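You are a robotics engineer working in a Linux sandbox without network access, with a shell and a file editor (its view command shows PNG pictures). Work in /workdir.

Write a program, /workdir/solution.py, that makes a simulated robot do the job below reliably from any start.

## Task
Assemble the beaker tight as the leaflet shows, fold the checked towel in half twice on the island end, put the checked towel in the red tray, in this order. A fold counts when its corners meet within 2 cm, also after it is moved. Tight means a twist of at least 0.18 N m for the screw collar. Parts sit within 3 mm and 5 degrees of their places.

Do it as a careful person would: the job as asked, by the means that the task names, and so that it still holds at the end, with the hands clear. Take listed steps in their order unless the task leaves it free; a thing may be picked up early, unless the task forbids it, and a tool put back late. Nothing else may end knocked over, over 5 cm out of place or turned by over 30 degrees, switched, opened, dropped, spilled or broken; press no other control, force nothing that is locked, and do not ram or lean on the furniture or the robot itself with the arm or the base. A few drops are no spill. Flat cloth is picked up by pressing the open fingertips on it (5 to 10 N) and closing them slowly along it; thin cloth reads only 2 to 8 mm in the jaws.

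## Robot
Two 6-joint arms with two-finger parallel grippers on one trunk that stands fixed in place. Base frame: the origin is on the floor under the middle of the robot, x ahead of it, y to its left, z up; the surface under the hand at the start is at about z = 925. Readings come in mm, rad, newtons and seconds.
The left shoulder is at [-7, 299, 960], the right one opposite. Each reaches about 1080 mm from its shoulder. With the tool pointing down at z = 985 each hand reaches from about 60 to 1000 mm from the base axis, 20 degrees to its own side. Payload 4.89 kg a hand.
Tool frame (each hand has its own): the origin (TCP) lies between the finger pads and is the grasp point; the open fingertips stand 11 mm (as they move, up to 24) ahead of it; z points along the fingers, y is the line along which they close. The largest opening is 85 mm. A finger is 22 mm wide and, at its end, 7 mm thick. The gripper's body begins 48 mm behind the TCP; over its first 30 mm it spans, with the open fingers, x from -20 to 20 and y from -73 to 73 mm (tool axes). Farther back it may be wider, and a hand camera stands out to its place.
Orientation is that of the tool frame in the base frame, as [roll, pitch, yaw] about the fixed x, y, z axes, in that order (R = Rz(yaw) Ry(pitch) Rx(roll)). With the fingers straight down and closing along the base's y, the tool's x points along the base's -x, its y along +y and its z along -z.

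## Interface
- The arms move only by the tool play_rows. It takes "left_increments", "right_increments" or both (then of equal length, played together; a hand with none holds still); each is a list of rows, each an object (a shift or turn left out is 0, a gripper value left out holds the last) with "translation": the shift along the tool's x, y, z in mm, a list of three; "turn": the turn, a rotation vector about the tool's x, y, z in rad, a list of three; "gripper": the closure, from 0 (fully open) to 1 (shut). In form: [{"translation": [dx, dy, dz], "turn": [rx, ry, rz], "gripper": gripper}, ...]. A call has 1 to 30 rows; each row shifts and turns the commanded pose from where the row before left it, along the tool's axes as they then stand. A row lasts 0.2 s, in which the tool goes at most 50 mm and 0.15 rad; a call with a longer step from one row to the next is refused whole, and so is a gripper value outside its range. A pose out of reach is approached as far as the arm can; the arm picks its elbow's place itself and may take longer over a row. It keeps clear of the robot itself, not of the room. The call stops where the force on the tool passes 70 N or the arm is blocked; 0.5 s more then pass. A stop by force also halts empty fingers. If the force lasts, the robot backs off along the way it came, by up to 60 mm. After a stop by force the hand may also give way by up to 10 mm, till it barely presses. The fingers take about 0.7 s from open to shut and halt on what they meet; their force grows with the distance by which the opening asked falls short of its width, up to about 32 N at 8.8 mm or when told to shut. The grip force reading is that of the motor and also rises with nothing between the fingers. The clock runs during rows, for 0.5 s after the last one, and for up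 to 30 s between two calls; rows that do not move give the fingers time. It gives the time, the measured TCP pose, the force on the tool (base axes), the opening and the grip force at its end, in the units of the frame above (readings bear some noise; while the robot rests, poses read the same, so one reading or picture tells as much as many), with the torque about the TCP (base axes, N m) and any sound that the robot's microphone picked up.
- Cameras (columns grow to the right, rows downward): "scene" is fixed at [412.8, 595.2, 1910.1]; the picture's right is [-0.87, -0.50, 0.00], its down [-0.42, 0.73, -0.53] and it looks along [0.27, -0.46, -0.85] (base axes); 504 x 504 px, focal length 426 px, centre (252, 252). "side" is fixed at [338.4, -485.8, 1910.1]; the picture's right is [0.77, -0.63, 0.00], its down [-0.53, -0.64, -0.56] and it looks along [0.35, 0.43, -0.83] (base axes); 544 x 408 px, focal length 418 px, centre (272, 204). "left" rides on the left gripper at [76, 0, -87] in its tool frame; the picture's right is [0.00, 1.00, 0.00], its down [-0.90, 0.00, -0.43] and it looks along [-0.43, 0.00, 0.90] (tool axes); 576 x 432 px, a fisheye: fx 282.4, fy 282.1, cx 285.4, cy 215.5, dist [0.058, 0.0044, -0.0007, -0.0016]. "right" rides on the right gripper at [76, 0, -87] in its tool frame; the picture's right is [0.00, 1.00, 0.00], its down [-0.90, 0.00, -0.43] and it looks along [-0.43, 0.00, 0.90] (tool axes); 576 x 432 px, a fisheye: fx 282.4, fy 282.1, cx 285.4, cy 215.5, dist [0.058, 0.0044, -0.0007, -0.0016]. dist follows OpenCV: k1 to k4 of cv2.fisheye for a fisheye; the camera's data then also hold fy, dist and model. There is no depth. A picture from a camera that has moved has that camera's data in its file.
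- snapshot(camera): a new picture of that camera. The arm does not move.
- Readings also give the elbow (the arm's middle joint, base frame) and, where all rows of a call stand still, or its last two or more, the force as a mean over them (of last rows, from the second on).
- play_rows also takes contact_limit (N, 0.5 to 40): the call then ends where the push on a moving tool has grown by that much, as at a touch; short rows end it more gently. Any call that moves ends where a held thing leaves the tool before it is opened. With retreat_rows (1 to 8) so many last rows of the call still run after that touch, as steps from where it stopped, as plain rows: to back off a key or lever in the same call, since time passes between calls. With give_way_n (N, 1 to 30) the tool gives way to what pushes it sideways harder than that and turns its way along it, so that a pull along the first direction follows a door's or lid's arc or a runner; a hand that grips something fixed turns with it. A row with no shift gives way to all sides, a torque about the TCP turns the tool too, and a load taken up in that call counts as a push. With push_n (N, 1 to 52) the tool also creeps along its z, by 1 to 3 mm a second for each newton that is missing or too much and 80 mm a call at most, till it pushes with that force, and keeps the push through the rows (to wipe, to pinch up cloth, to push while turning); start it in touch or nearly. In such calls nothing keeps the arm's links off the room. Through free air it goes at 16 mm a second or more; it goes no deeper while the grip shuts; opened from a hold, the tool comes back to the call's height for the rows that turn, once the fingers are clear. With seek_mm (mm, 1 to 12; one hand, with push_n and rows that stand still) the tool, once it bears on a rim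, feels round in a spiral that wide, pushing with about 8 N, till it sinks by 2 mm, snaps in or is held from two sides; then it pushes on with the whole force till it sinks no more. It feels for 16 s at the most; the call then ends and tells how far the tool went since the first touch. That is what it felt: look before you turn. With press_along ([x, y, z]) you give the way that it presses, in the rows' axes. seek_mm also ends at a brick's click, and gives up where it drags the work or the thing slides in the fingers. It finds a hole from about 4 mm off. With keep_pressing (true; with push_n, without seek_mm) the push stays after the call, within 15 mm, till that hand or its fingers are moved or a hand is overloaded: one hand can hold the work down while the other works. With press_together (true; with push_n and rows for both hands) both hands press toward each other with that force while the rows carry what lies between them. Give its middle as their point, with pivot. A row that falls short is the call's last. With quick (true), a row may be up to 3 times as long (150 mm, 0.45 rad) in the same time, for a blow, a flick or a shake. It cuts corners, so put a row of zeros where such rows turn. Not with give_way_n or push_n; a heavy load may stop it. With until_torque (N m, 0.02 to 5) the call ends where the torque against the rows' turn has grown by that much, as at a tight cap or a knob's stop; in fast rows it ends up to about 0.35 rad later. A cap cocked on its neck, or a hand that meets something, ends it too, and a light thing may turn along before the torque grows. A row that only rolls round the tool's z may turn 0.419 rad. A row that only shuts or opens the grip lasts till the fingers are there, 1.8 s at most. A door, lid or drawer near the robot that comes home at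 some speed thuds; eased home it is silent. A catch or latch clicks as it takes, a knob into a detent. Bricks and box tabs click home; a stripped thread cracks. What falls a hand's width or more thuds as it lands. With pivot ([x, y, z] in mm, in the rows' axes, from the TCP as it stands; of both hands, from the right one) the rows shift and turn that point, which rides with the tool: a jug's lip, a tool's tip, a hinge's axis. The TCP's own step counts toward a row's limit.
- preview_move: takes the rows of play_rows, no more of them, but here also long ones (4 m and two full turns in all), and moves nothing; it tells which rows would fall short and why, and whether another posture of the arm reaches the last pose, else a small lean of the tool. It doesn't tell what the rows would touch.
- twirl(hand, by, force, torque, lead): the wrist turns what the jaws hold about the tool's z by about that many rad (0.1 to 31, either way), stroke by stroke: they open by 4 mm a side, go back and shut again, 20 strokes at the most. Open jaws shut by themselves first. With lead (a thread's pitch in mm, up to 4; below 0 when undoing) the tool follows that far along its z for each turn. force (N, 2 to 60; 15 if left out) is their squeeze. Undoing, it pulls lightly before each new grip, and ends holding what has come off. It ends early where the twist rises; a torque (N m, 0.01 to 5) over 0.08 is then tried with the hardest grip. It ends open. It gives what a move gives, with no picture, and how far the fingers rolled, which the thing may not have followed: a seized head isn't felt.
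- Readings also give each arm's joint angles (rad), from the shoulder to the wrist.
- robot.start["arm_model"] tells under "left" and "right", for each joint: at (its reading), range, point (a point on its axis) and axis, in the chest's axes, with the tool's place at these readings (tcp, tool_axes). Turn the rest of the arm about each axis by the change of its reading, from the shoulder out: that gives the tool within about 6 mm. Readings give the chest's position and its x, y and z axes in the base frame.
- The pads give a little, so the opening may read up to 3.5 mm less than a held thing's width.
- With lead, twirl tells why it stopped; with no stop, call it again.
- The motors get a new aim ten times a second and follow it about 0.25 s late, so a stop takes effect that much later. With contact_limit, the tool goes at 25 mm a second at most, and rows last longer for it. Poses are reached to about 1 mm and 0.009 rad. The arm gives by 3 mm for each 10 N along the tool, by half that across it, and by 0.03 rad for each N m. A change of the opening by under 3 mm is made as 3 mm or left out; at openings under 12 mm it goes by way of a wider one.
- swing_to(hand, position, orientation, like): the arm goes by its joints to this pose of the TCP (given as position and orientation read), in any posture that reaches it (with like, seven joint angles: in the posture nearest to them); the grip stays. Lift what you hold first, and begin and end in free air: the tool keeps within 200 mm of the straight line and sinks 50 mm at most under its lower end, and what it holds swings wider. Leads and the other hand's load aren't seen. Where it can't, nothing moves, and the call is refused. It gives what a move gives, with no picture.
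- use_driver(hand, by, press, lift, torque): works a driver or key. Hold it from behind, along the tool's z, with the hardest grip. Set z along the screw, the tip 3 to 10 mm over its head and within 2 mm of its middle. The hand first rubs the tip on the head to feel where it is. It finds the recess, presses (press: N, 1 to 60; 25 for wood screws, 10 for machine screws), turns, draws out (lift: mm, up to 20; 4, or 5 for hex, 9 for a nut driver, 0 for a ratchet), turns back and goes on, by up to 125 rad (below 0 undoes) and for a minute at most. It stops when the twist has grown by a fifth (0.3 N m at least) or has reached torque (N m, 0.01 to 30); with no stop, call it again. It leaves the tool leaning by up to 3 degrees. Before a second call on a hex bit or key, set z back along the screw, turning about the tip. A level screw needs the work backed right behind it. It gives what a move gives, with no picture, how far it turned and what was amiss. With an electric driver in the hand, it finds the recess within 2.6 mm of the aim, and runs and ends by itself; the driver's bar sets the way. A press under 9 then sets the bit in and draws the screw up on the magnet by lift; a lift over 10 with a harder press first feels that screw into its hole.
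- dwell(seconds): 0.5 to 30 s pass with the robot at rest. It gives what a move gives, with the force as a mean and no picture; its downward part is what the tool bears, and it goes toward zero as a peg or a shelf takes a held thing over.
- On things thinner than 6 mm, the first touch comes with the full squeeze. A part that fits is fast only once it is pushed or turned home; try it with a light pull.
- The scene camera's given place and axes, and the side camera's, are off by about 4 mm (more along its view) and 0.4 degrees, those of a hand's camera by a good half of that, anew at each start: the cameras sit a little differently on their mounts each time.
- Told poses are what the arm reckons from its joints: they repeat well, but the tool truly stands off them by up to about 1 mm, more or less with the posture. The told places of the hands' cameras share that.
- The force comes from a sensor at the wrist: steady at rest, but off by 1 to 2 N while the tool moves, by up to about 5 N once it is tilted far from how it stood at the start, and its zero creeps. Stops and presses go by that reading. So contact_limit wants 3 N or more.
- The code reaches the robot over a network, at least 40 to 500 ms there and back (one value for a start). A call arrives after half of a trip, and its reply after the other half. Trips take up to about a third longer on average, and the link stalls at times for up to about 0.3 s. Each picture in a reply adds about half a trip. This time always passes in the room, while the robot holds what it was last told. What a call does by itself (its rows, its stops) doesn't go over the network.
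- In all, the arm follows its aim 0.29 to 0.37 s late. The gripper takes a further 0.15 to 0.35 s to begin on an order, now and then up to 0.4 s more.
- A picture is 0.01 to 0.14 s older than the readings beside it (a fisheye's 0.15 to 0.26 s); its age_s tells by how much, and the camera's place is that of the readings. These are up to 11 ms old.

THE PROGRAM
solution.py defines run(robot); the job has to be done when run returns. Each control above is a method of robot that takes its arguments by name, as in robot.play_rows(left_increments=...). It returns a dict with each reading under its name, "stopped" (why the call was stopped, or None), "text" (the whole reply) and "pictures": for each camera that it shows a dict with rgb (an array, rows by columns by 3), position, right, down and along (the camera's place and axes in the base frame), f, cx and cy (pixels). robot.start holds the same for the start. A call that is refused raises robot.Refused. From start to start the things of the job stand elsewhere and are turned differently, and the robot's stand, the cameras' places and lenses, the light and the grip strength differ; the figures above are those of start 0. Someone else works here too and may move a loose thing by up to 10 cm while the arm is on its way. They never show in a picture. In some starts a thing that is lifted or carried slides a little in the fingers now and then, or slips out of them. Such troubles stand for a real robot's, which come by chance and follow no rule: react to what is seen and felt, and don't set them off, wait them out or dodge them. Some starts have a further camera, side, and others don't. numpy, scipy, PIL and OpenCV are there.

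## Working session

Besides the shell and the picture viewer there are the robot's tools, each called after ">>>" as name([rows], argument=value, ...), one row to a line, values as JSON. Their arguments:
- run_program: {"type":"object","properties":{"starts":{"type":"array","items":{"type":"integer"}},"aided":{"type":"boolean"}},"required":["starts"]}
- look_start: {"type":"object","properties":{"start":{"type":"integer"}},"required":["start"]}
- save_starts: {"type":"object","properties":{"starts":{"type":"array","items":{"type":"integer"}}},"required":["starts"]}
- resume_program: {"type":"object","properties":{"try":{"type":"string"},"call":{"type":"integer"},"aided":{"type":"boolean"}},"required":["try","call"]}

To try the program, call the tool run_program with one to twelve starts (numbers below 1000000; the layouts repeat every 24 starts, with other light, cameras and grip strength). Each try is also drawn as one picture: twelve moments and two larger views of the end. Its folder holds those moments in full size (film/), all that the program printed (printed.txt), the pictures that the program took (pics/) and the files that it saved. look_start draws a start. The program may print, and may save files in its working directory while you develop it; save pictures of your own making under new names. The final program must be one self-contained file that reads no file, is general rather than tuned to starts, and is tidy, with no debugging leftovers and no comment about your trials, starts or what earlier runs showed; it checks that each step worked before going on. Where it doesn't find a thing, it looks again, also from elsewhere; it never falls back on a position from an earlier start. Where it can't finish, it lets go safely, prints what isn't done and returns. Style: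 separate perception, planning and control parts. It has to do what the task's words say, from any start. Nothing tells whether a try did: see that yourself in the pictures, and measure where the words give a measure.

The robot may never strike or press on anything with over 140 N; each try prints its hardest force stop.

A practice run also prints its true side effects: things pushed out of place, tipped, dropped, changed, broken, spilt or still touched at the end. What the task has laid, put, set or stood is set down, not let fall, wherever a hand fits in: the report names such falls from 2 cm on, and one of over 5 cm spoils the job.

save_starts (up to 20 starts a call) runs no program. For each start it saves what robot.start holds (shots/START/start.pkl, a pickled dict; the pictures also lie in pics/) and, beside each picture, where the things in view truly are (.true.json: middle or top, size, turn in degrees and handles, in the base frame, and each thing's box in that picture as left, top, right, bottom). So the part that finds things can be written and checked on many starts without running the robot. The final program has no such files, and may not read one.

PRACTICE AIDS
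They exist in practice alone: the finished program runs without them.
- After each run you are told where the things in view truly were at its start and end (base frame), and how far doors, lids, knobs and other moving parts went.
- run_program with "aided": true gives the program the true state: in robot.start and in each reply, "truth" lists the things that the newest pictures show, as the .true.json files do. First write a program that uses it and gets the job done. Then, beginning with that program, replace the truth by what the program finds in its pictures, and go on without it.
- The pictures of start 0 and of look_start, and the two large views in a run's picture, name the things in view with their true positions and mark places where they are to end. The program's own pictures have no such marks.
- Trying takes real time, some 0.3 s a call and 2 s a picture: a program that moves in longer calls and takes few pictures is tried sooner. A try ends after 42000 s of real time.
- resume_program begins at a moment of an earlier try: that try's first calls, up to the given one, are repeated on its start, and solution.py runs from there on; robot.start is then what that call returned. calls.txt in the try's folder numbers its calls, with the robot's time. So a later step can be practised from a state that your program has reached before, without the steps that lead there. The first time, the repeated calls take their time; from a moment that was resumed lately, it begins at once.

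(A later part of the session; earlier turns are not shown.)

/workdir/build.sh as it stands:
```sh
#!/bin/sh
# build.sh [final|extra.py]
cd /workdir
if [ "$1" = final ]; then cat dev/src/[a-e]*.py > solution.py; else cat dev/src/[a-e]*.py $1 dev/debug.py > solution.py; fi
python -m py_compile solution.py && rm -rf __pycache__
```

```bash
cd /workdir && cat dev/src/d0_hand.py dev/src/b2_parts.py; cat dev/debug.py
```

```text
# ======================================================================================================
# Control
# ======================================================================================================

STILL = {}


def closure(opening):
    return float(np.clip(1 - opening / WIDEST, 0, 1))


def rows_along(poses):
    return [{'translation': (a.R.T @ (b.p - a.p)).tolist(), 'turn': rotvec(a.R.T @ b.R).tolist()}
            for a, b in zip(poses, poses[1:])]


class Rig:
    """The robot: both hands, and its latest readings."""

    def __init__(self, robot):
        self.robot, self.reading, self.sounds = robot, robot.start, ''
        self.left, self.right = Hand(self, 'left'), Hand(self, 'right')

    def calibrate(self):
        self.left.calibrate(Pose(np.array([430.0, 330, 1230]), pointing_down(0, 0.15)))
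        self.right.calibrate(Pose(np.array([470.0, -330, 1230]), pointing_down(0, 0.15)))

    def play(self, rows, **options):
        """Play rows, given by hand. Tells whether they ran to their end."""
        for first in range(0, max(map(len, rows.values())), 30):
            chunks = {hand.side + '_increments': some[first:first + 30] for hand, some in rows.items()}
            try:
                self.reading = self.robot.play_rows(**chunks, **options)
            except self.robot.Refused as refusal:
                raise Trouble(f'a move was refused: {refusal}') from refusal
            self.sounds += ' '.join(line for line in self.reading['text'].splitlines() if line.startswith('heard'))
            if self.reading['stopped']:
                return False
        return True

    def follow(self, ways, step=45.0, **options):
        """Take hands through equally long lists of poses, in straight lines and in time with each other."""
        paths = {hand: [hand.pose] for hand in ways}
        for goals in zip(*ways.values()):
            legs = [(path[-1], goal) for path, goal in zip(paths.values(), goals)]
            count = max(max(norm(b.p - a.p) / step, norm(rotvec(a.R.T @ b.R)) / 0.12) for a, b in legs) // 1 + 1
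            for path, (a, b) in zip(paths.values(), legs):
                path += [a.toward(b, share) for share in np.arange(1, count + 1) / count]
        return self.play({hand: rows_along(path) + [STILL] for hand, path in paths.items()}, **options)

    def set_openings(self, hands, opening):
        self.play({hand: [{'gripper': closure(opening)}] for hand in hands})


class Hand:
    """One arm with its gripper and its camera."""

    def __init__(self, rig, side):
        self.rig, self.side, self.arm = rig, side, ArmModel(rig.reading, side)
        self.mount = self.cast = None

    def read(self, name):
        return np.array(self.rig.reading[f'{self.side}_{name}'], float)

    @property
    def pose(self):
        return Pose(self.read('position'), Rotation.from_euler('xyz', self.read('orientation')).as_matrix())

    @property
    def opening(self):
        return float(self.read('grip_width'))

    @property
    def joints(self):
        return self.read('joint angles')[self.arm.used]

    def tipping(self, way):
        """How much more the fingertip on that side bears than the other one."""
        moment = 1000 * self.read('moment') - np.cross(tip_ahead(self.opening) * self.pose.axis, self.read('ft_force'))
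        return float(moment @ np.cross(way, Z)) / (self.opening / 2 + 3)

    def play(self, rows, **options):
        return self.rig.play({self: rows}, **options)

    def move(self, *poses, step=45.0, **options):
        return self.rig.follow({self: poses}, step, **options)

    def rise(self, distance):
        return self.move(self.pose.shifted(distance * Z), step=20)

    def trim(self, goal):
        """Take up what a move has left over."""
        for _ in range(3):
            if norm(goal.p - self.pose.p) > 0.3 or norm(rotvec(goal.R.T @ self.pose.R)) > 0.004:
                self.move(goal)

    def travel(self, goal, height=0.0, step=45.0):
        """Go to a pose by way of a height, turning the way that the joints allow and coming down slowly."""
        start, ends = self.pose, (self.joints, self.arm.solve(goal, 0.05))
        if ends[1] is None:
            raise Trouble('a pose is out of reach')
        first, last = (at_height(pose.p, max(pose.p[2], height)) for pose in (start, goal))
        while last[2] > goal.p[2] and self.arm.solve(Pose(last, goal.R), 0.05) is None:
            last = last + 15 * unit(at_height(self.arm.points[0] - last, 0))
        turning = np.abs(ends[1] - ends[0])[[0, -1]].sum() + angle_between(start.axis, goal.axis)
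        shares = np.linspace(0, 1, int(max(norm(last - first) / step, turning / 0.13)) + 2)
        turns = [Rotation.from_matrix(self.arm.forward(ends[0] + s * (ends[1] - ends[0]))[0].R) for s in shares]
        across = [Pose(first + s * (last - first), R.as_matrix()) for s, R in zip(shares[1:-1], turns[1:-1])]
        count = int(norm(last - goal.p) / (18 if lean_of(goal) < 0.7 else 10)) + 2
        down = [Pose(place, goal.R) for place in np.linspace(last, goal.p, count)]
        if not self.move(Pose(first, start.R), *across, *down, step=step):
            raise Trouble('a move was stopped: ' + self.rig.reading['stopped'])

    def go(self, goal, obstacles, carried=None, step=45.0, least=0.0):
        """Travel to a pose over whatever stands in the way; carried are the points of a load, in the tool frame."""
        bodies = [hand_points(self.opening), WRIST] + ([] if carried is None else [carried])
        self.travel(goal, max(least, *(cruising_height(self.pose, goal, body, obstacles) for body in bodies)), step)

    def press(self, force, count=6):
        """Press straight down, for so many rows. The push stays on until the next one changes it."""
        self.play([STILL] * count, push_n=force, press_along=list(self.pose.R.T @ -Z))

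    def ease(self):
        self.press(1, 8)

    def set_opening(self, opening):
        self.rig.set_openings([self], opening)

    def look(self):
        self.play([STILL])
        picture = self.rig.robot.snapshot(camera=self.side)['pictures'][self.side]
        return View(picture, self.pose, self.opening, self.mount, self.cast)

    def calibrate(self, goal):
        """Learn the camera's mounting and colours, over the bare island."""
        self.set_opening(WIDEST)
        for back in (0, 40, 80):
            self.travel(goal.shifted(-back * X), self.pose.p[2])
            view = self.look()
            mount, support = calibrate(view)
            if support > 0.6:
                self.mount, self.cast = mount, view.cast
                return
        raise Trouble(f'the {self.side} camera does not show its fingers')


def edges_in(view, shape, pose, spacing=3.0):
    edge = outline(view, shape, pose, spacing)
    if not shape.hole:
        return edge
    rim = hole_rim(view, shape, pose)
    return Outline(*(np.vstack(pair) for pair in zip(vars(edge).values(), vars(rim).values())))


def grid(centre, radius, step):
    run = np.arange(-(radius // step), radius // step + 1) * step
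    return box(run, run, [0]) + centre


def peaks(scores, places, count, apart):
    """The indices of the best places, no two of them close together."""
    scores, best = scores.copy(), []
    while len(best) < count and scores.max() > 0:
        best.append(scores.argmax())
        scores[norm(places - places[best[-1]]) < apart] = 0
    return best


class Finder:
    """Finds the pose of one shape in a set of views; what the other known things cover is left out."""

    def __init__(self, shape, views, others=()):
        self.shape = shape
        self.sights = [(view, view.tint(shape.tint),
                        view.sees([*others, *(load for load in view.carried if load[0] is not shape)])) for view in views]

    def scan(self, R, places):
        """For each place of the shape's origin: how much more like the shape it looks just inside than outside."""
        middle = places.mean(axis=0)
        total, seen_share = np.zeros(len(places)), np.zeros(len(places))
        for view, tint, seen in self.sights:
            ahead = (middle - view.camera.p) @ view.camera.R
            if ahead[2] < 0.3 * norm(ahead):
                continue
            scale = view.focal[0] / norm(ahead)
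            edge = outline(view, self.shape, Pose(middle, R), (5 if self.shape.round else 8) * scale)
            uv = view.project(np.float32(edge.points) + np.float32(places - middle)[:, None])
            gap = np.float32(2.5 * scale * edge.outward)
            visible = sample(seen, uv)
            total += np.mean(visible * np.tanh(sample(tint, uv - gap) - sample(tint, uv + gap)), axis=1)
            seen_share += visible.mean(axis=1)
        return total / (seen_share + 0.2 * len(self.sights))

    def refine(self, pose, shift=6.0, turn=0.25, reaches=(4, 3, 2, 1.5, 1, 1)):
        spread = np.r_[np.broadcast_to(shift, 3), np.broadcast_to(turn, 3)]
        return align(lambda at: [(*sight, edges_in(sight[0], self.shape, at)) for sight in self.sights],
                     pose, spread, reaches, self.shape.middle)

    def settled(self, pose):
        """Refine a pose; a round thing that stands nearly upright is taken to stand upright."""
        pose, support = self.refine(pose)
        if self.shape.round and angle_between(pose.axis, Z) < 0.13:
            upright = Pose(pose(self.shape.middle) - self.shape.middle)
            return self.refine(upright, 3.0, 1e-4, (2, 1, 1))
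        return pose, support

    def postures(self, tilts):
        for tilt in np.radians(tilts):
            level = abs(np.sin(tilt)) < 0.01
            if self.shape.round:
                turns = np.linspace(0, 2 * np.pi, 1 if level else 8 if tilt < 1 else 24, endpoint=False)
            else:
                turns = np.arange(0, np.pi if level else 2 * np.pi, np.pi / 14)
            yield from (turned(turn * Z) @ turned(tilt * X) for turn in turns)

    def likely_places(self, centre, radius, floors):
        """A few places on the island where the shape's middle may be."""
        if self.shape.tint in ('teal', 'yellow'):
            places = np.vstack([grid(at_height(centre, z), radius + 40, 5) for z in floors[0] + np.arange(10, 90, 15)])
            looks = [(sample(cv2.GaussianBlur(tint * seen, (0, 0), 2), uv), sample(seen, uv))
                     for view, tint, seen in self.sights for uv in [view.project(places)]]
            hits, visible = np.moveaxis(np.array(looks), 1, 0)
            agreed = np.where(visible > 0.5, hits, 2).min(axis=0) * (visible.sum(axis=0) > min(1.5, len(hits) - 0.5))
            side = int(np.sqrt(len(places) / 6))
            scores = ndimage.gaussian_filter(agreed.reshape(6, side, side).max(axis=0), 2 if self.shape.round else 5)
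            places = places[:side * side]
            return places[peaks(scores.ravel() - 0.25 * scores.max() - 0.01, places, 3, 45)]
        tiles = grid(at_height(centre, self.shape.height), radius + 55, 114)
        places = [grid(tile + floor * Z, 56, 3.5) for tile in tiles for floor in floors]
        scores, places = np.concatenate([self.scan(np.eye(3), tile) for tile in places]), np.vstack(places)
        return places[peaks(scores, places, 5, 25)]

    def guess(self, R, spot, floors):
        """The best pose near a spot for the shape so turned, with its score."""
        lift = -(self.shape.points @ R[2]).min() * Z - at_height(R @ self.shape.middle, 0)
        around = (12, 3) if self.shape.round and R[2, 2] > 0.7 else (28, 4)
        places = np.vstack([grid(at_height(spot, floor) + lift, *around) for floor in floors])
        scores = self.scan(R, places)
        return Pose(places[scores.argmax()], R), scores.max()

    def search(self, centre, radius, floors, toppled=False):
        """Poses within about that radius, each with its support, for a shape that rests at one of the given heights."""
        spots, fits = self.likely_places(centre, radius, floors), []
        for tilts in [self.shape.tilts] + [[tilt] for tilt in self.shape.toppled if toppled]:
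            guesses = [self.guess(R, spot, floors) for spot in spots for R in self.postures(tilts)]
            fits += [self.settled(pose) for pose, _ in sorted(guesses, key=lambda guess: -guess[1])[:4]]
        return fits

    def follow(self, pose, rises=(0,)):
        """Such poses for a shape that should still be about where it was, or higher by one of the rises."""
        layers = [grid(pose.p + rise * Z, 8, 2) for rise in rises]
        return [self.settled(Pose(places[self.scan(pose.R, places).argmax()], pose.R)) for places in layers]

    def support(self, pose):
        return self.refine(pose, 1e-3, 1e-5, (1.5,))[1]

    def refine_held(self, pose, tool):
        """The pose of a thing between the pads: it can only have slid down and swung in their plane."""
        across = tool.R[:, 1]
        down = unit(across[2] * across - Z)
        offset = Pose(pose(self.shape.middle), np.c_[np.cross(across, down), across, down]).inverse() @ pose
        spread = [0.1, 0.3, 4, 1e-4, 0.02, 1e-4] if self.shape.round else [2, 1, 2, 0.05, 0.05, 0.05]

        def fit(slide, swing):
            guess = tool @ Pose(np.zeros(3), turned(swing * Y)) @ tool.inverse() @ pose.shifted(slide * down)
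            centre, support = align(lambda at: [(*sight, edges_in(sight[0], self.shape, at @ offset)) for sight in self.sights],
                                    guess @ offset.inverse(), spread, (4, 3, 2, 1.5, 1, 1))
            return centre @ offset, support

        plain = max((fit(slide, 0) for slide in (0, 4, 8, 12)), key=lambda found: found[1])
        if plain[1] > 0.55:
            return plain
        swung = max((fit(slide, swing) for slide in (0, 5, 10) for swing in (-0.08, 0.08, -0.18, 0.18, -0.3, 0.3)),
                    key=lambda found: found[1])
        return swung if swung[1] > plain[1] + 0.15 else plain



# ---- development hooks (not part of the final program)
import pickle, time, traceback, functools, os
np.set_printoptions(precision=1, suppress=True, linewidth=200)
_LOG = open('log.txt', 'w'); _T = {}; _STATE = {'n': 0, 'rig': None, 'scene': None}; _CHECK = {}
_NAMES = {'cup': 'beaker cup', 'handle ring': 'handle ring', 'spout': 'spout', 'screw collar': 'screw collar', 'cover': 'spout cover'}
def _fmt(a):
    if isinstance(a, (float, np.floating)): return f'{a:.2f}'
    if isinstance(a, Pose): return f'{a.p} tilt {np.degrees(angle_between(a.axis, Z)):.0f}'
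    if isinstance(a, Shape): return a.name
    if isinstance(a, Cloth): return f'{a.corners[:, :2].round().astype(int).tolist()} size {a.size} fill {a.fill:.2f} stray {a.stray:.0f} whole {a.whole}'
    if isinstance(a, Quad): return f'{a.corners[:, :2].round().astype(int).tolist()}'
    if isinstance(a, (tuple, list)): return '(' + ', '.join(_fmt(x) for x in a[:6]) + ')'
    if isinstance(a, Hand): return a.side
    if isinstance(a, (View, Grip)): return type(a).__name__
    return str(a)[:160]
def DEBUG(*a):
    rig = _STATE['rig']
    print(f"{_STATE['n']:4} {rig.reading['time'] if rig else 0:6.1f}", *[_fmt(x) for x in a], file=_LOG, flush=True)
def _err(shape, pose):
    t = _T.get(_NAMES.get(shape.name))
    if not t or pose is None: return ''
    return f"err {pose([0, 0, -27 if shape is RING else -shape.height / 2]) - t['centre']} truetilt {t['tilt']}"
class _Spy:
    def __init__(s, robot): s.robot, s.start, s.Refused = robot, robot.start, robot.Refused
    def __getattr__(s, name):
        def call(**k):
            r = getattr(s.robot, name)(**k); _STATE['n'] += 1
            if name == 'snapshot':
                for t in r.get('truth') or []: _T[t['name']] = t
            else:
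                heard = [l for l in r['text'].splitlines() if l.startswith('heard')]
                stop = r['stopped'] if r['stopped'] and 'as much as was asked' not in r['stopped'] else ''
                if heard or stop: DEBUG('  !!', stop[:90], *heard)
                if k.get('push_n', 0) > 30 and not k['right_increments'][0] == {}: DEBUG('    twist', r['right_moment'][2], 'z', r['right_position'][2])
            return r
        return call
def _wrap(cls, name, after=None):
    f = getattr(cls, name, None)
    if f is None: return
    @functools.wraps(f)
    def g(s, *a, **k):
        try: r = f(s, *a, **k)
        except Trouble as e:
            if not getattr(e, 'told', 0): DEBUG('TROUBLE in', name, e); e.told = 1
            raise
        if after: after(s, r, *a, **k)
        else: DEBUG(name, *a, '->', r)
        return r
    setattr(cls, name, g)
_SHAPES = {s.name: s for s in (CUP, RING, SPOUT, COLLAR, COVER, POST)}
def _plain(a):
    if isinstance(a, Shape): return ('@Shape', a.name)
    if isinstance(a, (Pose, Quad)): return ('@obj', type(a).__name__, _plain(vars(a)))
    if isinstance(a, dict): return ('@dict', [(_plain(k), _plain(v)) for k, v in a.items()])
    if isinstance(a, list): return [_plain(x) for x in a]
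    return a
def _back(a):
    if isinstance(a, tuple) and a and isinstance(a[0], str):
        if a[0] == '@Shape': return _SHAPES[a[1]]
        if a[0] == '@obj': return globals()[a[1]](**_back(a[2]))
        if a[0] == '@dict': return {_back(k): _back(v) for k, v in a[1]}
    return [_back(x) for x in a] if isinstance(a, list) else a
def CHECK(tag):
    rig = _STATE['rig']
    _CHECK[_STATE['n']] = _plain(dict(scene=vars(_STATE['scene']), start={k: v for k, v in _STATE['start'].items() if k not in ('pictures', 'truth')},
                                      hands={h.side: [h.mount, h.cast] for h in (rig.left, rig.right)}))
    pickle.dump(_CHECK, open('check.pkl', 'wb')); DEBUG('== CHECK', tag)
def RESUME(robot, folder=None, n=None):
    """dev/resume.txt: try folder and call number"""
    if folder is None: folder, n = open('/workdir/dev/resume.txt').read().split()
    checks = pickle.load(open(f'/workdir/runs/{folder}/check.pkl', 'rb'))
    state = _back(checks[max(k for k in checks if k <= int(n))])
    now, robot.start = robot.start, state['start']
    rig, scene = Rig(robot), Scene()
    rig.reading = now; _STATE['n'] = int(n); vars(scene).update(state['scene'])
    for h in (rig.left, rig.right): h.mount, h.cast = state['hands'][h.side]
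    return rig, scene
def _hook(cls, key):
    init = cls.__init__
    def g(s, *a):
        init(s, *a); _STATE[key] = s
        if key == 'rig': _STATE['start'] = a[0].start
    cls.__init__ = g
_hook(Rig, 'rig'); _hook(Scene, 'scene')
_VIEWS = []
def _looked(s, v):
    v.n = _STATE['n']
    _VIEWS.append(dict(n=v.n, side=s.side, tool=(v.tool.p, v.tool.R), opening=s.opening, mount=None if s.mount is None else (s.mount.p, s.mount.R), cast=s.cast, truth=dict(_T)))
_wrap(Hand, 'look', _looked)
def _found(tag):
    def log(s, fits, *a, **k):
        r = _STATE['scene'].likeliest(s.shape, fits)
        DEBUG(tag, s.shape, *r, r[0] and _STATE['scene'].merit(s.shape, *r), _err(s.shape, r[0]))
    return log
_wrap(Finder, 'search', _found('  search')); _wrap(Finder, 'follow', _found('  follow'))
_wrap(Finder, 'support', lambda s, r, p: DEBUG('  support', s.shape, r, _err(s.shape, p)))
_wrap(Finder, 'refine_held', lambda s, r, p, tool, *a, **k: DEBUG('  held', s.shape, r[1], 'moved', tool.R.T @ (r[0](s.shape.middle) - p(s.shape.middle)), np.degrees(tool.R.T @ rotvec(r[0].R @ p.R.T)), _err(s.shape, r[0])))
_settled = Finder.settled
def _settled_log(s, pose):
    import sys
    r = _settled(s, pose)
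    if sys._getframe(1).f_code.co_name == 'sits': DEBUG('  sits', s.shape, r[1], 'off', r[0].p - pose.p, 'tilt', np.degrees(angle_between(r[0].axis, Z)), _err(s.shape, r[0]))
    return r
Finder.settled = _settled_log
_wrap(Handler, 'take', lambda s, r, shape, *a, **k: DEBUG('take', shape, 'opening', s.hand.opening, 'lean', np.degrees(angle_between(s.hand.pose.axis, -Z)), 'Fz', s.hand.read('ft_force')[2]))
_wrap(Handler, 'release', lambda s, r: DEBUG('  released; Fz', s.hand.read('ft_force')[2]))
_wrap(Handler, 'fetch', lambda *a: None)
_wrap(Handler, 'put_down', lambda s, r, t: DEBUG('put down', t))
_wrap(Handler, 'lower_onto', lambda s, r, *a, **k: DEBUG('  lowered', r))
for _n in ('survey', 'stand_cup_aside', 'fit', 'tighten', 'close_cover'):
    _wrap(Assembler, _n, lambda s, r, *a, _n=_n: CHECK(_n + ' ' + ' '.join(map(_fmt, a))))
if 'Folder' in globals(): exec(open('/workdir/dev/debug_towel.py').read())
_run = run
def run(robot):
    t0 = time.time()
    try: _run(_Spy(robot))
    except Exception: DEBUG('CRASH'); traceback.print_exc(file=_LOG); print(traceback.format_exc().splitlines()[-1])
    DEBUG('end; real s', time.time() - t0)
    pickle.dump(_VIEWS, open('views.pkl', 'wb'))
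```

```bash
cd /workdir && cat dev/src/d2_towel.py dev/src/c2_folds.py && ./build.sh && echo built
```

```text
class Folder:
    """Folds the towel and lays it in the tray."""

    LEAST_OPENING = {1: 0.8, 2: 4.2}

    def __init__(self, rig, scene):
        self.rig, self.scene = rig, scene
        self.around = np.array([720.0, 50, TABLE])
        self.loose_way = X + Y
        self.edge = None

    def finish(self):
        """Look at the towel and do the step that it calls for, till it lies folded in the tray."""
        steps, margin = {0: self.fold_away, 1: self.fold_across, 2: self.lay_in_tray}, 11
        for _ in range(10):
            towel, tray = self.survey(), self.scene.tray
            if towel.folds is None:
                raise Trouble('the towel lies crumpled')
            if towel.folds == 2 and tray.outside(towel.corners).max() < -margin:
                return
            try:
                if tray.outside(towel.centre) < 0:
                    self.centre_in_tray(towel)
                    margin = 2
                else:
                    steps[towel.folds](towel)
            except Trouble:
                self.put_back()
        raise Trouble('the towel does not get folded and into the tray')

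    def go(self, hand, goal, step=45.0):
        if hand.pose.p[2] < TABLE + 110:
            hand.rise(TABLE + 120 - hand.pose.p[2])
        hand.go(goal, self.scene.obstacles(), step=step, least=TABLE + 120)

    def park(self, hand):
        self.go(hand, Pose(at_height(hand.arm.points[0] + 340 * X, 1230), pointing_down()))

    def stand_clear(self):
        for hand in (self.rig.left, self.rig.right):
            if hand.pose.p[2] < TABLE + 250:
                self.park(hand)

    def look_at(self, target):
        """Look down on a place with the nearer hand, once the other one is out of its way."""
        hand, other = sorted((self.rig.left, self.rig.right), key=lambda one: norm(one.arm.points[0] - target))
        goal = looking_at(at_height(target, TABLE), 0, 400, hand.mount, hand.arm, 0.2, 0.36)
        if abs(other.pose.p[1] - goal.p[1]) < 300 or (other.pose.p - goal.p)[1] * other.arm.points[0][1] < 0:
            self.park(other)
        self.go(hand, goal)
        return hand.look()

    def survey(self):
        """Look from above, from elsewhere if need be, and give the towel's outline; the tray is noted too."""
        for shift in (0 * X, -120 * X, 100 * X, 200 * Y, -200 * Y):
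            middle = np.clip(self.around + shift, [450, -250, 0], [820, 300, TABLE])
            views = [self.look_at(middle + aside * Y) for aside in (-170, 170)]
            self.scene.tray = find_tray(views) or self.scene.tray
            towel = find_towel(views)
            if towel:
                self.around = towel.centre
                if towel.whole and self.scene.tray:
                    return towel
        raise Trouble('the towel or the tray is not to be seen')

    def carry(self, ways, step, least=0.8):
        """Take hands with cloth in them through lists of poses; least is what their fingers have to read."""
        if not self.rig.follow(ways, step) or min(hand.opening for hand in ways) < least:
            raise Trouble('the towel has left the fingers')

    def pinch(self, pinches):
        """Press the open fingertips on the towel's edge, and slowly close the outer one toward the inner one."""
        rig = self.rig
        for hand, pinch in pinches.items():
            hand.set_opening(pinch.opening)
            self.go(hand, pinch.astride(100))
        rig.follow({hand: [pinch.astride(35)] for hand, pinch in pinches.items()}, 20)
        for hand, pinch in pinches.items():
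            seen = find_corner([hand.look()], pinch.corner, (pinch.inward, pinch.along), (110, 130))
            if seen is None:
                raise Trouble('the towel is not where it was')
            pinch.corner = seen + (pinch.corner - seen) @ pinch.along * pinch.along
        for height in (24, 20):
            rig.follow({hand: [pinch.astride(height)] for hand, pinch in pinches.items()}, 8)
        unloaded = {hand: hand.tipping(pinch.inward) for hand, pinch in pinches.items()}
        rig.follow({hand: [pinch.astride(6 + pinch.thickness)] for hand, pinch in pinches.items()}, 8)
        rig.play({hand: [STILL] * 8 for hand in pinches}, push_n=10)
        self.balance(pinches, unloaded)
        for _ in range(3):
            if rig.play({hand: self.closing(pinch, hand.opening) for hand, pinch in pinches.items()}, push_n=10):
                break
        rig.set_openings(pinches, 0)

    def balance(self, pinches, unloaded):
        """Lean the hands till both fingertips bear: the inner one on the cloth, the outer one on the island."""
        for _ in range(4):
            excess = {hand: hand.tipping(pinch.inward) - unloaded[hand] + 1 for hand, pinch in pinches.items()}
            DEBUG('    balance', *[x for hand in pinches for x in (excess[hand], pinches[hand].thickness, hand.read('ft_force')[2])])
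            if max(map(abs, excess.values())) < 3:
                return
            rows = {}
            for hand, pinch in pinches.items():
                before = pinch.astride(0)
                pinch.thickness += np.clip(0.08 * excess[hand], -0.7, 0.7)
                rows[hand] = rows_along([before, pinch.astride(0)]) + [STILL] * 4
            self.rig.play(rows, push_n=10)

    @staticmethod
    def closing(pinch, opening):
        openings = np.linspace(max(min(opening, pinch.opening), 12), 12, int((pinch.opening - 12) / 3.3) + 1)
        rows = rows_along([pinch.astride(0, width) for width in np.r_[openings, 5]])
        return [dict(row, gripper=closure(width)) for row, width in zip(rows, np.r_[openings[1:], 0])] + [STILL] * 3

    def let_go(self, strokes):
        """Open the fingers, stroke the end of the cloth out with them, and press it flat."""
        rig = self.rig
        rig.set_openings(strokes, 30)
        rig.follow({hand: [hand.pose.shifted(stroke)] for hand, stroke in strokes.items()}, 8)
        rig.play({hand: [STILL] * 7 for hand in strokes}, push_n=7)
        rig.follow({hand: [hand.pose.shifted(100 * Z)] for hand in strokes}, 15)

    def put_back(self):
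        """Lower what the fingers still hold, and open them."""
        for hand in (self.rig.left, self.rig.right):
            if 0.8 < hand.opening < 20:
                hand.move(hand.pose.shifted((TABLE + 40 - hand.pose.p[2]) * Z), step=10, contact_limit=5)
            hand.set_opening(50)
            hand.rise(60)

    def fold(self, pinches, length, drag):
        """Pinch an edge, draw the towel straight, and lay that edge on the opposite one."""
        self.pinch(pinches)
        first = next(iter(pinches.values()))
        inward, run, least = first.inward, length - first.taken + 2, self.LEAST_OPENING[first.layers]
        low, spread, down = 10 + 12 * first.layers, 4 * (len(pinches) - 1), 4 + 4 * first.layers
        for pinch in pinches.values():
            pinch.corner = pinch.corner - spread * pinch.along
        for ahead, height in ((-10, low + 6), (-drag, low)):
            try:
                self.carry({hand: [pinch.pose(height, ahead)] for hand, pinch in pinches.items()}, 9, least)
            except Trouble:
                self.rig.follow({hand: [pinch.pose(down, ahead)] for hand, pinch in pinches.items()}, 8)
                return self.let_go({hand: -pinch.taken * inward for hand, pinch in pinches.items()})
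        self.around = self.around + (length / 4 - drag) * inward
        self.carry({hand: [pinch.pose(height, ahead - drag) for ahead, height in rising(run)]
                    for hand, pinch in pinches.items()}, 12)
        views, ends = [hand.look() for hand in pinches], {}
        for hand, pinch in pinches.items():
            start = pinch.point - drag * inward
            supposed = start + run * inward - pinch.inset * pinch.along
            seen = find_corner(views, supposed, (-inward, pinch.along), (run / 2 - 40, 140))
            end = (supposed if seen is None else seen) + pinch.inset * pinch.along
            ends[hand] = end - (length + 2 - (end - start) @ inward) * inward
        self.carry({hand: [tips_at(ends[hand] + ahead * inward, height, inward, pinch.side)
                           for ahead, height in landing(run, down)] for hand, pinch in pinches.items()}, 9)
        self.let_go({hand: (pinch.taken + 11) * inward - 1.5 * spread * pinch.along for hand, pinch in pinches.items()})

    def fold_away(self, towel):
        """The first fold: the near edge onto the far one, after the towel is drawn out from beside the board."""
        inward, corners = towel.forward, towel.corners
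        pinches = {self.rig.right: Pinch(corners[0], inward, towel.leftward, 18, -1, 46, 1),
                   self.rig.left: Pinch(corners[3], inward, -towel.leftward, 18, 1, 46, 1)}
        beside = (corners[1] - self.scene.board.corners[3]) @ inward
        drag = np.clip(min(beside - 20, corners[[0, 3], 0].min() - 270), 50, 300)
        self.fold(pinches, towel.size[0], drag)

    def fold_across(self, towel):
        """The second fold: the right end onto the left one, after that is drawn clear of the tray."""
        corners = towel.corners
        hand, other = sorted((self.rig.left, self.rig.right),
                             key=lambda one: norm((corners - one.arm.points[0])[:, :2]).max())
        self.park(other)
        pinch = Pinch(corners[1], towel.leftward, -towel.forward, towel.size[0] / 2 - 5, 1, 50, 2)
        self.loose_way = corners[2] - towel.centre - towel.size[1] / 4 * towel.leftward
        self.fold({hand: pinch}, towel.size[1], 70)

    def locate_edge(self):
        hand = self.rig.left
        for x in (440, 540, 360):
            self.go(hand, Pose(np.array([x, 0, 1200.0]), pointing_down(np.pi / 2)))
            self.edge = find_edge(hand.look())
            if self.edge:
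                return
        raise Trouble('the edge of the island is not to be seen')

    def slide(self, poses):
        """Press the open fingertips on the folded towel, and move it over the top with them."""
        hand = self.rig.left
        hand.set_opening(WIDEST)
        self.go(hand, poses[0].shifted(130 * Z))
        hand.move(poses[0].shifted(45 * Z), step=25)
        hand.move(poses[0].shifted(15 * Z), step=10)
        hand.play([STILL] * 9, push_n=7)
        hand.play(rows_along(poses) + [STILL] * 2, push_n=7)
        hand.rise(130)

    def bring_to_edge(self, towel):
        """Slide the folded towel till its four corners stand out over the island's edge, and give their place."""
        hand, centre, corner = self.rig.left, towel.centre, towel.corner_toward(self.loose_way)
        hand.set_opening(WIDEST)
        if self.edge is None:
            self.locate_edge()
        for _ in range(6):
            turn = rotvec(turn_onto(corner - centre, -X))[2]
            poses = sliding(centre, edge_place(centre, self.edge), turn)
            if abs(turn) > 0.5:
                self.go(hand, poses[0].shifted(130 * Z))
            view = hand.look()
            towel = find_towel([view], rises=[8])
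            if not towel or towel.folds != 2:
                break
            centre, corner = towel.centre, towel.corner_toward(self.loose_way)
            edge = find_edge(view)
            self.edge = edge if edge and abs(edge - self.edge) < 8 else self.edge
            self.around, self.loose_way = centre, corner - centre
            turn, goal = rotvec(turn_onto(corner - centre, -X))[2], edge_place(centre, self.edge)
            if abs(turn) < 0.15 and abs(self.edge - corner[0] - OVERHANG) < 6 and abs(goal[1] - centre[1]) < 15:
                return corner
            self.slide(sliding(centre, goal, turn))
            centre, corner, self.loose_way = goal, goal - STACK_DIAGONAL / 2 * X, -X
            self.around = centre
            self.go(hand, Pose(goal + [-30, -40, 170], pointing_down(np.pi / 2)))
        raise Trouble('the towel does not come to the edge')

    def take_by_faces(self, corner):
        """Set the upper fingertip on the corners, and close the lower one from below. Gives the place of the hold."""
        hand, pitch = self.rig.left, Transfer.LIFTING[0][2]
        hold = np.array([self.edge - 2, corner[1], TABLE + 7])
        above = by_faces(hold + [-27, 0, 33], 0, pitch, 70)
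        hand.set_opening(70)
        self.go(hand, above.shifted(90 * Z))
        hand.move(above, step=15)
        hand.trim(above)
        if hand.move(by_faces(hold, 0, pitch, 70), step=5, contact_limit=10):
            openings = np.r_[np.linspace(70, 12, 12), 5]
            rows = rows_along([by_faces(hold, 0, pitch, width) for width in openings])
            hand.play([dict(row, gripper=closure(width)) for row, width in zip(rows, openings[1:])] + [STILL] * 3)
            hand.set_opening(0)
            if 3.5 < hand.opening < 10:
                return hold
        hand.move(backed_off(hand.pose, 10))
        hand.set_opening(30)
        hand.move(backed_off(hand.pose, 60), step=8)
        raise Trouble('the fingers have missed the corners')

    def lay_in_tray(self, towel):
        """Take the folded towel by its four corners and lay it lengthwise in the tray."""
        hand, scene = self.rig.left, self.scene
        self.park(self.rig.right)
        corner = self.bring_to_edge(towel)
        transfer = Transfer(self.take_by_faces(corner), corner)
        lifting = transfer.lifting(hand.arm)
        self.carry({hand: lifting[:1]}, 8)
        self.carry({hand: lifting[1:]}, 14)
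        for _ in range(3):
            poses, known = transfer.laying(scene.tray, hand.arm), scene.tray
            hand.travel(poses[0], poses[0].p[2], 18)
            scene.tray = find_tray([hand.look()], long_axis(known)) or known
            if norm(scene.tray.centre - known.centre) < 12:
                break
        self.around, self.loose_way = scene.tray.centre, at_height(poses[-1].p - poses[0].p, 0)
        self.carry({hand: poses[1:]}, 10)
        hand.set_opening(16)
        hand.move(backed_off(hand.pose, 45), step=6)
        hand.rise(100)

    def centre_in_tray(self, towel):
        tray = self.scene.tray
        turn = rotvec(turn_onto(long_axis(towel), long_axis(tray)))[2]
        self.slide(sliding(towel.centre, at_height(tray.centre, towel.centre[2]), turn))



def tips_at(point, height, inward, side, lean=0.0):
    """The tool pose with the shut fingertips at a height over a point, closing along inward.

    The camera is on the left (side 1) or the right (side -1) as seen along inward; a lean lowers the outer finger.
    """
    left = np.cross(Z, inward)
    R = turned(-lean * left) @ np.c_[side * left, np.cross(-Z, side * left), -Z]
    return Pose(at_height(point, TABLE + height) - tip_ahead(0) * R[:, 2], R)


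def tips_of(tool):
    return at_height(tool(tip_ahead(0) * Z), TABLE)


@dataclass
class Pinch:
    """Where a hand takes the towel: by an edge, so far along it from a corner, with the outer finger just outside."""
    corner: np.ndarray
    inward: np.ndarray
    along: np.ndarray
    inset: float
    side: int
    opening: float
    layers: int

    def __post_init__(self):
        self.thickness = 0.5 + 0.6 * self.layers

    @property
    def taken(self):
        """How much cloth lies between the fingers."""
        return self.opening - 4

    @property
    def point(self):
        return self.corner + self.inset * self.along + self.taken * self.inward

    def pose(self, height, ahead=0.0):
        return tips_at(self.point + ahead * self.inward, height, self.inward, self.side)

    def astride(self, height, opening=None):
        """The pose with the inner fingertip over the point, and the outer one lower by the cloth's thickness."""
        opening = opening or self.opening
        R = tips_at(self.point, 0, self.inward, self.side, self.thickness / max(opening, 30)).R
        inner = R @ [0, np.sign(R[:, 1] @ self.inward) * opening / 2, tip_ahead(self.opening)]
        return Pose(at_height(self.point, TABLE + height) - inner, R)


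def rising(length):
    """The first half of a fold's arc as (way, height) pairs, for so long a run of cloth from the fingers."""
    return length * np.array([(0.04, 0.19), (0.22, 0.36), (0.5, 0.444)])


def landing(length, height):
    """The second half of the arc, the way counted from its end."""
    return [(-0.225 * length, 0.265 * length), (-15, height + 18), (0, height)]


STACK_DIAGONAL = norm(TOWEL_SIZE) / 2
OVERHANG = 40.0


def edge_place(centre, edge):
    """Where the folded towel's middle is to lie, so that a corner stands out over the island's edge."""
    return np.array([edge + STACK_DIAGONAL / 2 - OVERHANG, np.clip(centre[1], -60, 5), TABLE])


def sliding(start, goal, turn):
    """Tool poses that take the folded towel from one place to another; it is turned before it nears the edge."""
    between = goal + min(max(start[0] - goal[0], 0), 60) * X
    poses = []
    for a, b, yaws in ((start, between, (-turn / 2, turn / 2)), (between, goal, (turn / 2, turn / 2))):
        count = int(max(norm(b - a) / 9, abs(yaws[1] - yaws[0]) / 0.08)) + 2
        poses += [Pose(at_height(place, TABLE + tip_ahead(WIDEST)), pointing_down(yaw))
                  for place, yaw in zip(np.linspace(a, b, count), np.linspace(*yaws, count))]
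    return poses


def by_faces(tip, yaw, pitch, opening=0.0):
    """The tool pose with the upper fingertip at a place, and the fingers pitched forward, one over the other."""
    R = pointing_down(yaw, pitch) @ turned(-np.pi / 2 * Z)
    return Pose(tip - R @ [0, np.sign(R[:, 1] @ heading(yaw)) * opening / 2, tip_ahead(opening)], R)


class Transfer:
    """The way of the folded towel into the tray. It hangs by its four corners, and is laid down along its diagonal."""

    LIFTING = [(0, 0.13, 0.96), (0.3, 0.62, 0.7), (0.7, 1.0, 0.35), (0.85, 1.3, 0.35)]
    LAYING = [(1, 1.3, 0.35), (1, 1.07, 0.35), (0.845, 0.94, 0.35), (0.44, 0.64, 0.47), (0.1, 0.29, 0.47), (0, 0.055, 0.47)]

    def __init__(self, hold, corner):
        self.hold, self.inset = hold, norm((hold - corner)[:2])
        self.length = STACK_DIAGONAL - self.inset

    def poses(self, stages, foot, yaw, arm):
        """Tool poses for stages of a way, a height (both as shares of the hanging length) and a least pitch."""
        poses = []
        for way, height, pitch in stages:
            tip = at_height(foot, TABLE) + self.length * (way * heading(yaw) + height * Z)
            options = [by_faces(tip, yaw, more) for more in np.arange(pitch, 1.3, 0.1)]
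            poses.append(next((pose for pose in options if arm.solve(pose, 0.08) is not None), None))
        if None in poses:
            raise Trouble('a place for the towel is out of reach')
        return poses

    def lifting(self, arm):
        return self.poses(self.LIFTING, self.hold, 0.0, arm)

    def laying(self, tray, arm):
        along = long_axis(tray)
        yaw = np.arctan2(along[1], along[0]) - np.arctan2(*TOWEL_SIZE)
        foot = tray.centre - (STACK_DIAGONAL / 2 - self.inset) * heading(yaw) + 5 * along
        return self.poses(self.LAYING, foot, yaw + 0.06, arm)

built
```

>>> run_program(starts=[4,9,6,8], aided=true)

```text
start 4: the program ran to its end; ended at 954 s after 442 calls; force stops 0; side effects: none; picture: runs/061_start4/film.png
truly, at the start (base frame, mm): beaker cup middle [638.0, -254.0, 990.0], turned 75.0 degrees; handle ring middle [885.0, -362.0, 958.0], turned -5.0 degrees; spout middle [751.0, -206.0, 957.0], turned 46.0 degrees; screw collar middle [625.0, -342.0, 948.0], turned 136.0 degrees; spout cover middle [748.0, -347.0, 959.0], turned -147.0 degrees; checked towel middle [737.0, 69.0, 926.0], its own corners [[602.0, 284.0, 926.0], [573.0, -127.0, 926.0], [872.0, -148.0, 926.0], [899.0, 263.0, 926.0]], 100% lying open; island end top [690.0, -62.0, 925.0], turned -90.0 degrees; tray top [709.0, 400.0, 929.0], turned -98.0 degrees
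truly, at the end (base frame, mm): beaker cup middle [488.0, -384.0, 978.0], turned 78.0 degrees; handle ring middle [488.0, -385.0, 993.0], turned 0.0 degrees; spout middle [487.0, -384.0, 1044.0], turned 51.0 degrees; screw collar middle [488.0, -384.0, 1030.0], turned -41.0 degrees; spout cover middle [488.0, -384.0, 1056.0], turned -145.0 degrees; checked towel middle [702.0, 403.0, 933.0], its own corners [[626.0, 486.0, 932.0], [620.0, 493.0, 934.0], [622.0, 491.0, 942.0], [629.0, 485.0, 930.0]], 27% lying open; island end top [690.0, -62.0, 925.0], turned -90.0 degrees; tray top [709.0, 400.0, 929.0], turned -98.0 degrees; red tray middle [709.0, 400.0, 942.0], turned -98.0 degrees; orange t-shirt middle [711.0, -539.0, 955.0], its own corners (two of the hem, then the upper outer ends) [[679.0, -550.0, 934.0], [705.0, -557.0, 926.0], [769.0, -625.0, 926.0], [684.0, -439.0, 927.0]], the middle of its top edge [755.0, -522.0, 927.0], 21% lying open; beaker leaflet middle [1028.0, 285.0, 1058.0], turned -92.0 degrees
truly, parts that move: island top drawer slides from 0 (shut) to 428 (open) mm: 0 at the start, 0 to 0 on the way, 0 at the end; island second drawer slides from 0 (shut) to 428 (open) mm: 0 at the start, 0 to 0 on the way, 0 at the end

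start 9: the program ran to its end; ended at 1064 s after 498 calls; force stops 0; side effects: none; picture: runs/061_start9/film.png
truly, at the start (base frame, mm): beaker cup middle [603.0, -184.0, 990.0], turned 162.0 degrees; handle ring middle [796.0, -356.0, 949.0], turned 12.0 degrees; spout middle [603.0, -383.0, 957.0], turned -59.0 degrees; screw collar middle [596.0, -299.0, 948.0], turned -18.0 degrees; spout cover middle [807.0, -214.0, 959.0], turned -42.0 degrees; checked towel middle [696.0, 77.0, 926.0], its own corners [[550.0, 284.0, 926.0], [543.0, -128.0, 926.0], [843.0, -132.0, 926.0], [847.0, 279.0, 926.0]], 100% lying open; island end top [640.0, -62.0, 925.0], turned -90.0 degrees; tray top [675.0, 408.0, 929.0], turned -96.0 degrees
truly, at the end (base frame, mm): beaker cup middle [413.0, -393.0, 978.0], turned 163.0 degrees; handle ring middle [910.0, -266.0, 941.0], turned -61.0 degrees; spout middle [603.0, -383.0, 957.0], turned -59.0 degrees; screw collar middle [596.0, -299.0, 948.0], turned -18.0 degrees; spout cover middle [413.0, -228.0, 947.0], turned -68.0 degrees; checked towel middle [663.0, 413.0, 933.0], its own corners [[580.0, 492.0, 934.0], [579.0, 494.0, 936.0], [581.0, 494.0, 944.0], [583.0, 493.0, 931.0]], 26% lying open; island end top [640.0, -62.0, 925.0], turned -90.0 degrees; tray top [675.0, 408.0, 929.0], turned -96.0 degrees; red tray middle [675.0, 408.0, 942.0], turned -96.0 degrees; orange t-shirt middle [661.0, -539.0, 955.0], its own corners (two of the hem, then the upper outer ends) [[629.0, -550.0, 934.0], [655.0, -557.0, 926.0], [719.0, -625.0, 926.0], [634.0, -439.0, 927.0]], the middle of its top edge [705.0, -522.0, 927.0], 21% lying open; beaker leaflet middle [960.0, 278.0, 1058.0], turned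 -88.0 degrees; drying board middle [679.0, -277.0, 957.0], turned -91.0 degrees
truly, parts that move: cordless lamp button slides from 0 (shut) to 3 (open) mm: -0 at the start, -0 to -0 on the way, -0 at the end; island top drawer slides from 0 (shut) to 428 (open) mm: 0 at the start, 0 to 0 on the way, 0 at the end; island second drawer slides from 0 (shut) to 428 (open) mm: 0 at the start, 0 to 0 on the way, 0 at the end
Not done: the beaker is not assembled (the fingers have missed the handle ring).

start 6: the program ran to its end; ended at 782 s after 418 calls; force stops 0; side effects: none; picture: runs/061_start6/film.png
truly, at the start (base frame, mm): beaker cup middle [556.0, -352.0, 990.0], turned 47.0 degrees; handle ring middle [859.0, -332.0, 958.0], turned 60.0 degrees; spout middle [725.0, -323.0, 957.0], turned -177.0 degrees; screw collar middle [575.0, -513.0, 948.0], turned -137.0 degrees; spout cover middle [739.0, -499.0, 959.0], turned -88.0 degrees; checked towel middle [700.0, -87.0, 926.0], its own corners [[551.0, 118.0, 926.0], [550.0, -294.0, 926.0], [850.0, -294.0, 926.0], [848.0, 117.0, 926.0]], 100% lying open; island end top [640.0, -212.0, 925.0], turned -90.0 degrees; tray top [694.0, 249.0, 929.0], turned -97.0 degrees; drying board middle [708.0, -422.0, 957.0], turned -90.0 degrees; orange t-shirt middle [661.0, -689.0, 955.0], its own corners (two of the hem, then the upper outer ends) [[629.0, -700.0, 934.0], [655.0, -707.0, 926.0], [719.0, -775.0, 926.0], [634.0, -589.0, 927.0]], the middle of its top edge [705.0, -672.0, 927.0], 21% lying open
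truly, at the end (base frame, mm): beaker cup middle [429.0, -539.0, 978.0], turned 32.0 degrees; handle ring middle [429.0, -539.0, 993.0], turned 166.0 degrees; spout middle [429.0, -539.0, 1044.0], turned 165.0 degrees; screw collar middle [429.0, -539.0, 1030.0], turned 29.0 degrees; spout cover middle [429.0, -539.0, 1056.0], turned -152.0 degrees; checked towel middle [685.0, 253.0, 932.0], its own corners [[598.0, 332.0, 932.0], [599.0, 334.0, 933.0], [601.0, 333.0, 943.0], [601.0, 331.0, 930.0]], 26% lying open; island end top [640.0, -212.0, 925.0], turned -90.0 degrees; tray top [694.0, 249.0, 929.0], turned -97.0 degrees; red tray middle [694.0, 249.0, 942.0], turned -97.0 degrees; drying board middle [708.0, -422.0, 957.0], turned -90.0 degrees
truly, parts that move: cordless lamp button slides from 0 (shut) to 3 (open) mm: -0 at the start, -0 to -0 on the way, -0 at the end; island top drawer slides from 0 (shut) to 428 (open) mm: 0 at the start, 0 to 0 on the way, 0 at the end; island second drawer slides from 0 (shut) to 428 (open) mm: 0 at the start, 0 to 0 on the way, 0 at the end

start 8: the program ran to its end; ended at 864 s after 446 calls; force stops 0; side effects: none; picture: runs/061_start8/film.png
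truly, at the start (base frame, mm): beaker cup middle [671.0, -261.0, 990.0], turned -177.0 degrees; handle ring middle [888.0, -186.0, 942.0], turned 158.0 degrees; spout middle [772.0, -281.0, 957.0], turned -79.0 degrees; screw collar middle [670.0, -353.0, 948.0], turned -114.0 degrees; spout cover middle [778.0, -432.0, 959.0], turned 139.0 degrees; checked towel middle [800.0, 13.0, 926.0], its own corners [[651.0, 217.0, 926.0], [650.0, -194.0, 926.0], [950.0, -194.0, 926.0], [948.0, 217.0, 926.0]], 100% lying open; island end top [740.0, -113.0, 925.0], turned -90.0 degrees; tray top [718.0, 354.0, 929.0], turned -89.0 degrees; drying board middle [773.0, -337.0, 957.0], turned -79.0 degrees
truly, at the end (base frame, mm): beaker cup middle [533.0, -488.0, 978.0], turned -177.0 degrees; handle ring middle [532.0, -488.0, 993.0], turned 178.0 degrees; spout middle [533.0, -488.0, 1044.0], turned -76.0 degrees; screw collar middle [533.0, -488.0, 1030.0], turned 41.0 degrees; spout cover middle [533.0, -488.0, 1056.0], turned 137.0 degrees; checked towel middle [711.0, 361.0, 932.0], its own corners [[618.0, 430.0, 931.0], [614.0, 431.0, 932.0], [622.0, 423.0, 942.0], [621.0, 431.0, 930.0]], 26% lying open; island end top [740.0, -113.0, 925.0], turned -90.0 degrees; tray top [718.0, 354.0, 929.0], turned -89.0 degrees; red tray middle [718.0, 354.0, 942.0], turned -89.0 degrees
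truly, parts that move: island top drawer slides from 0 (shut) to 428 (open) mm: 0 at the start, 0 to 0 on the way, 0 at the end; island second drawer slides from 0 (shut) to 428 (open) mm: 0 at the start, 0 to 0 on the way, 0 at the end
```

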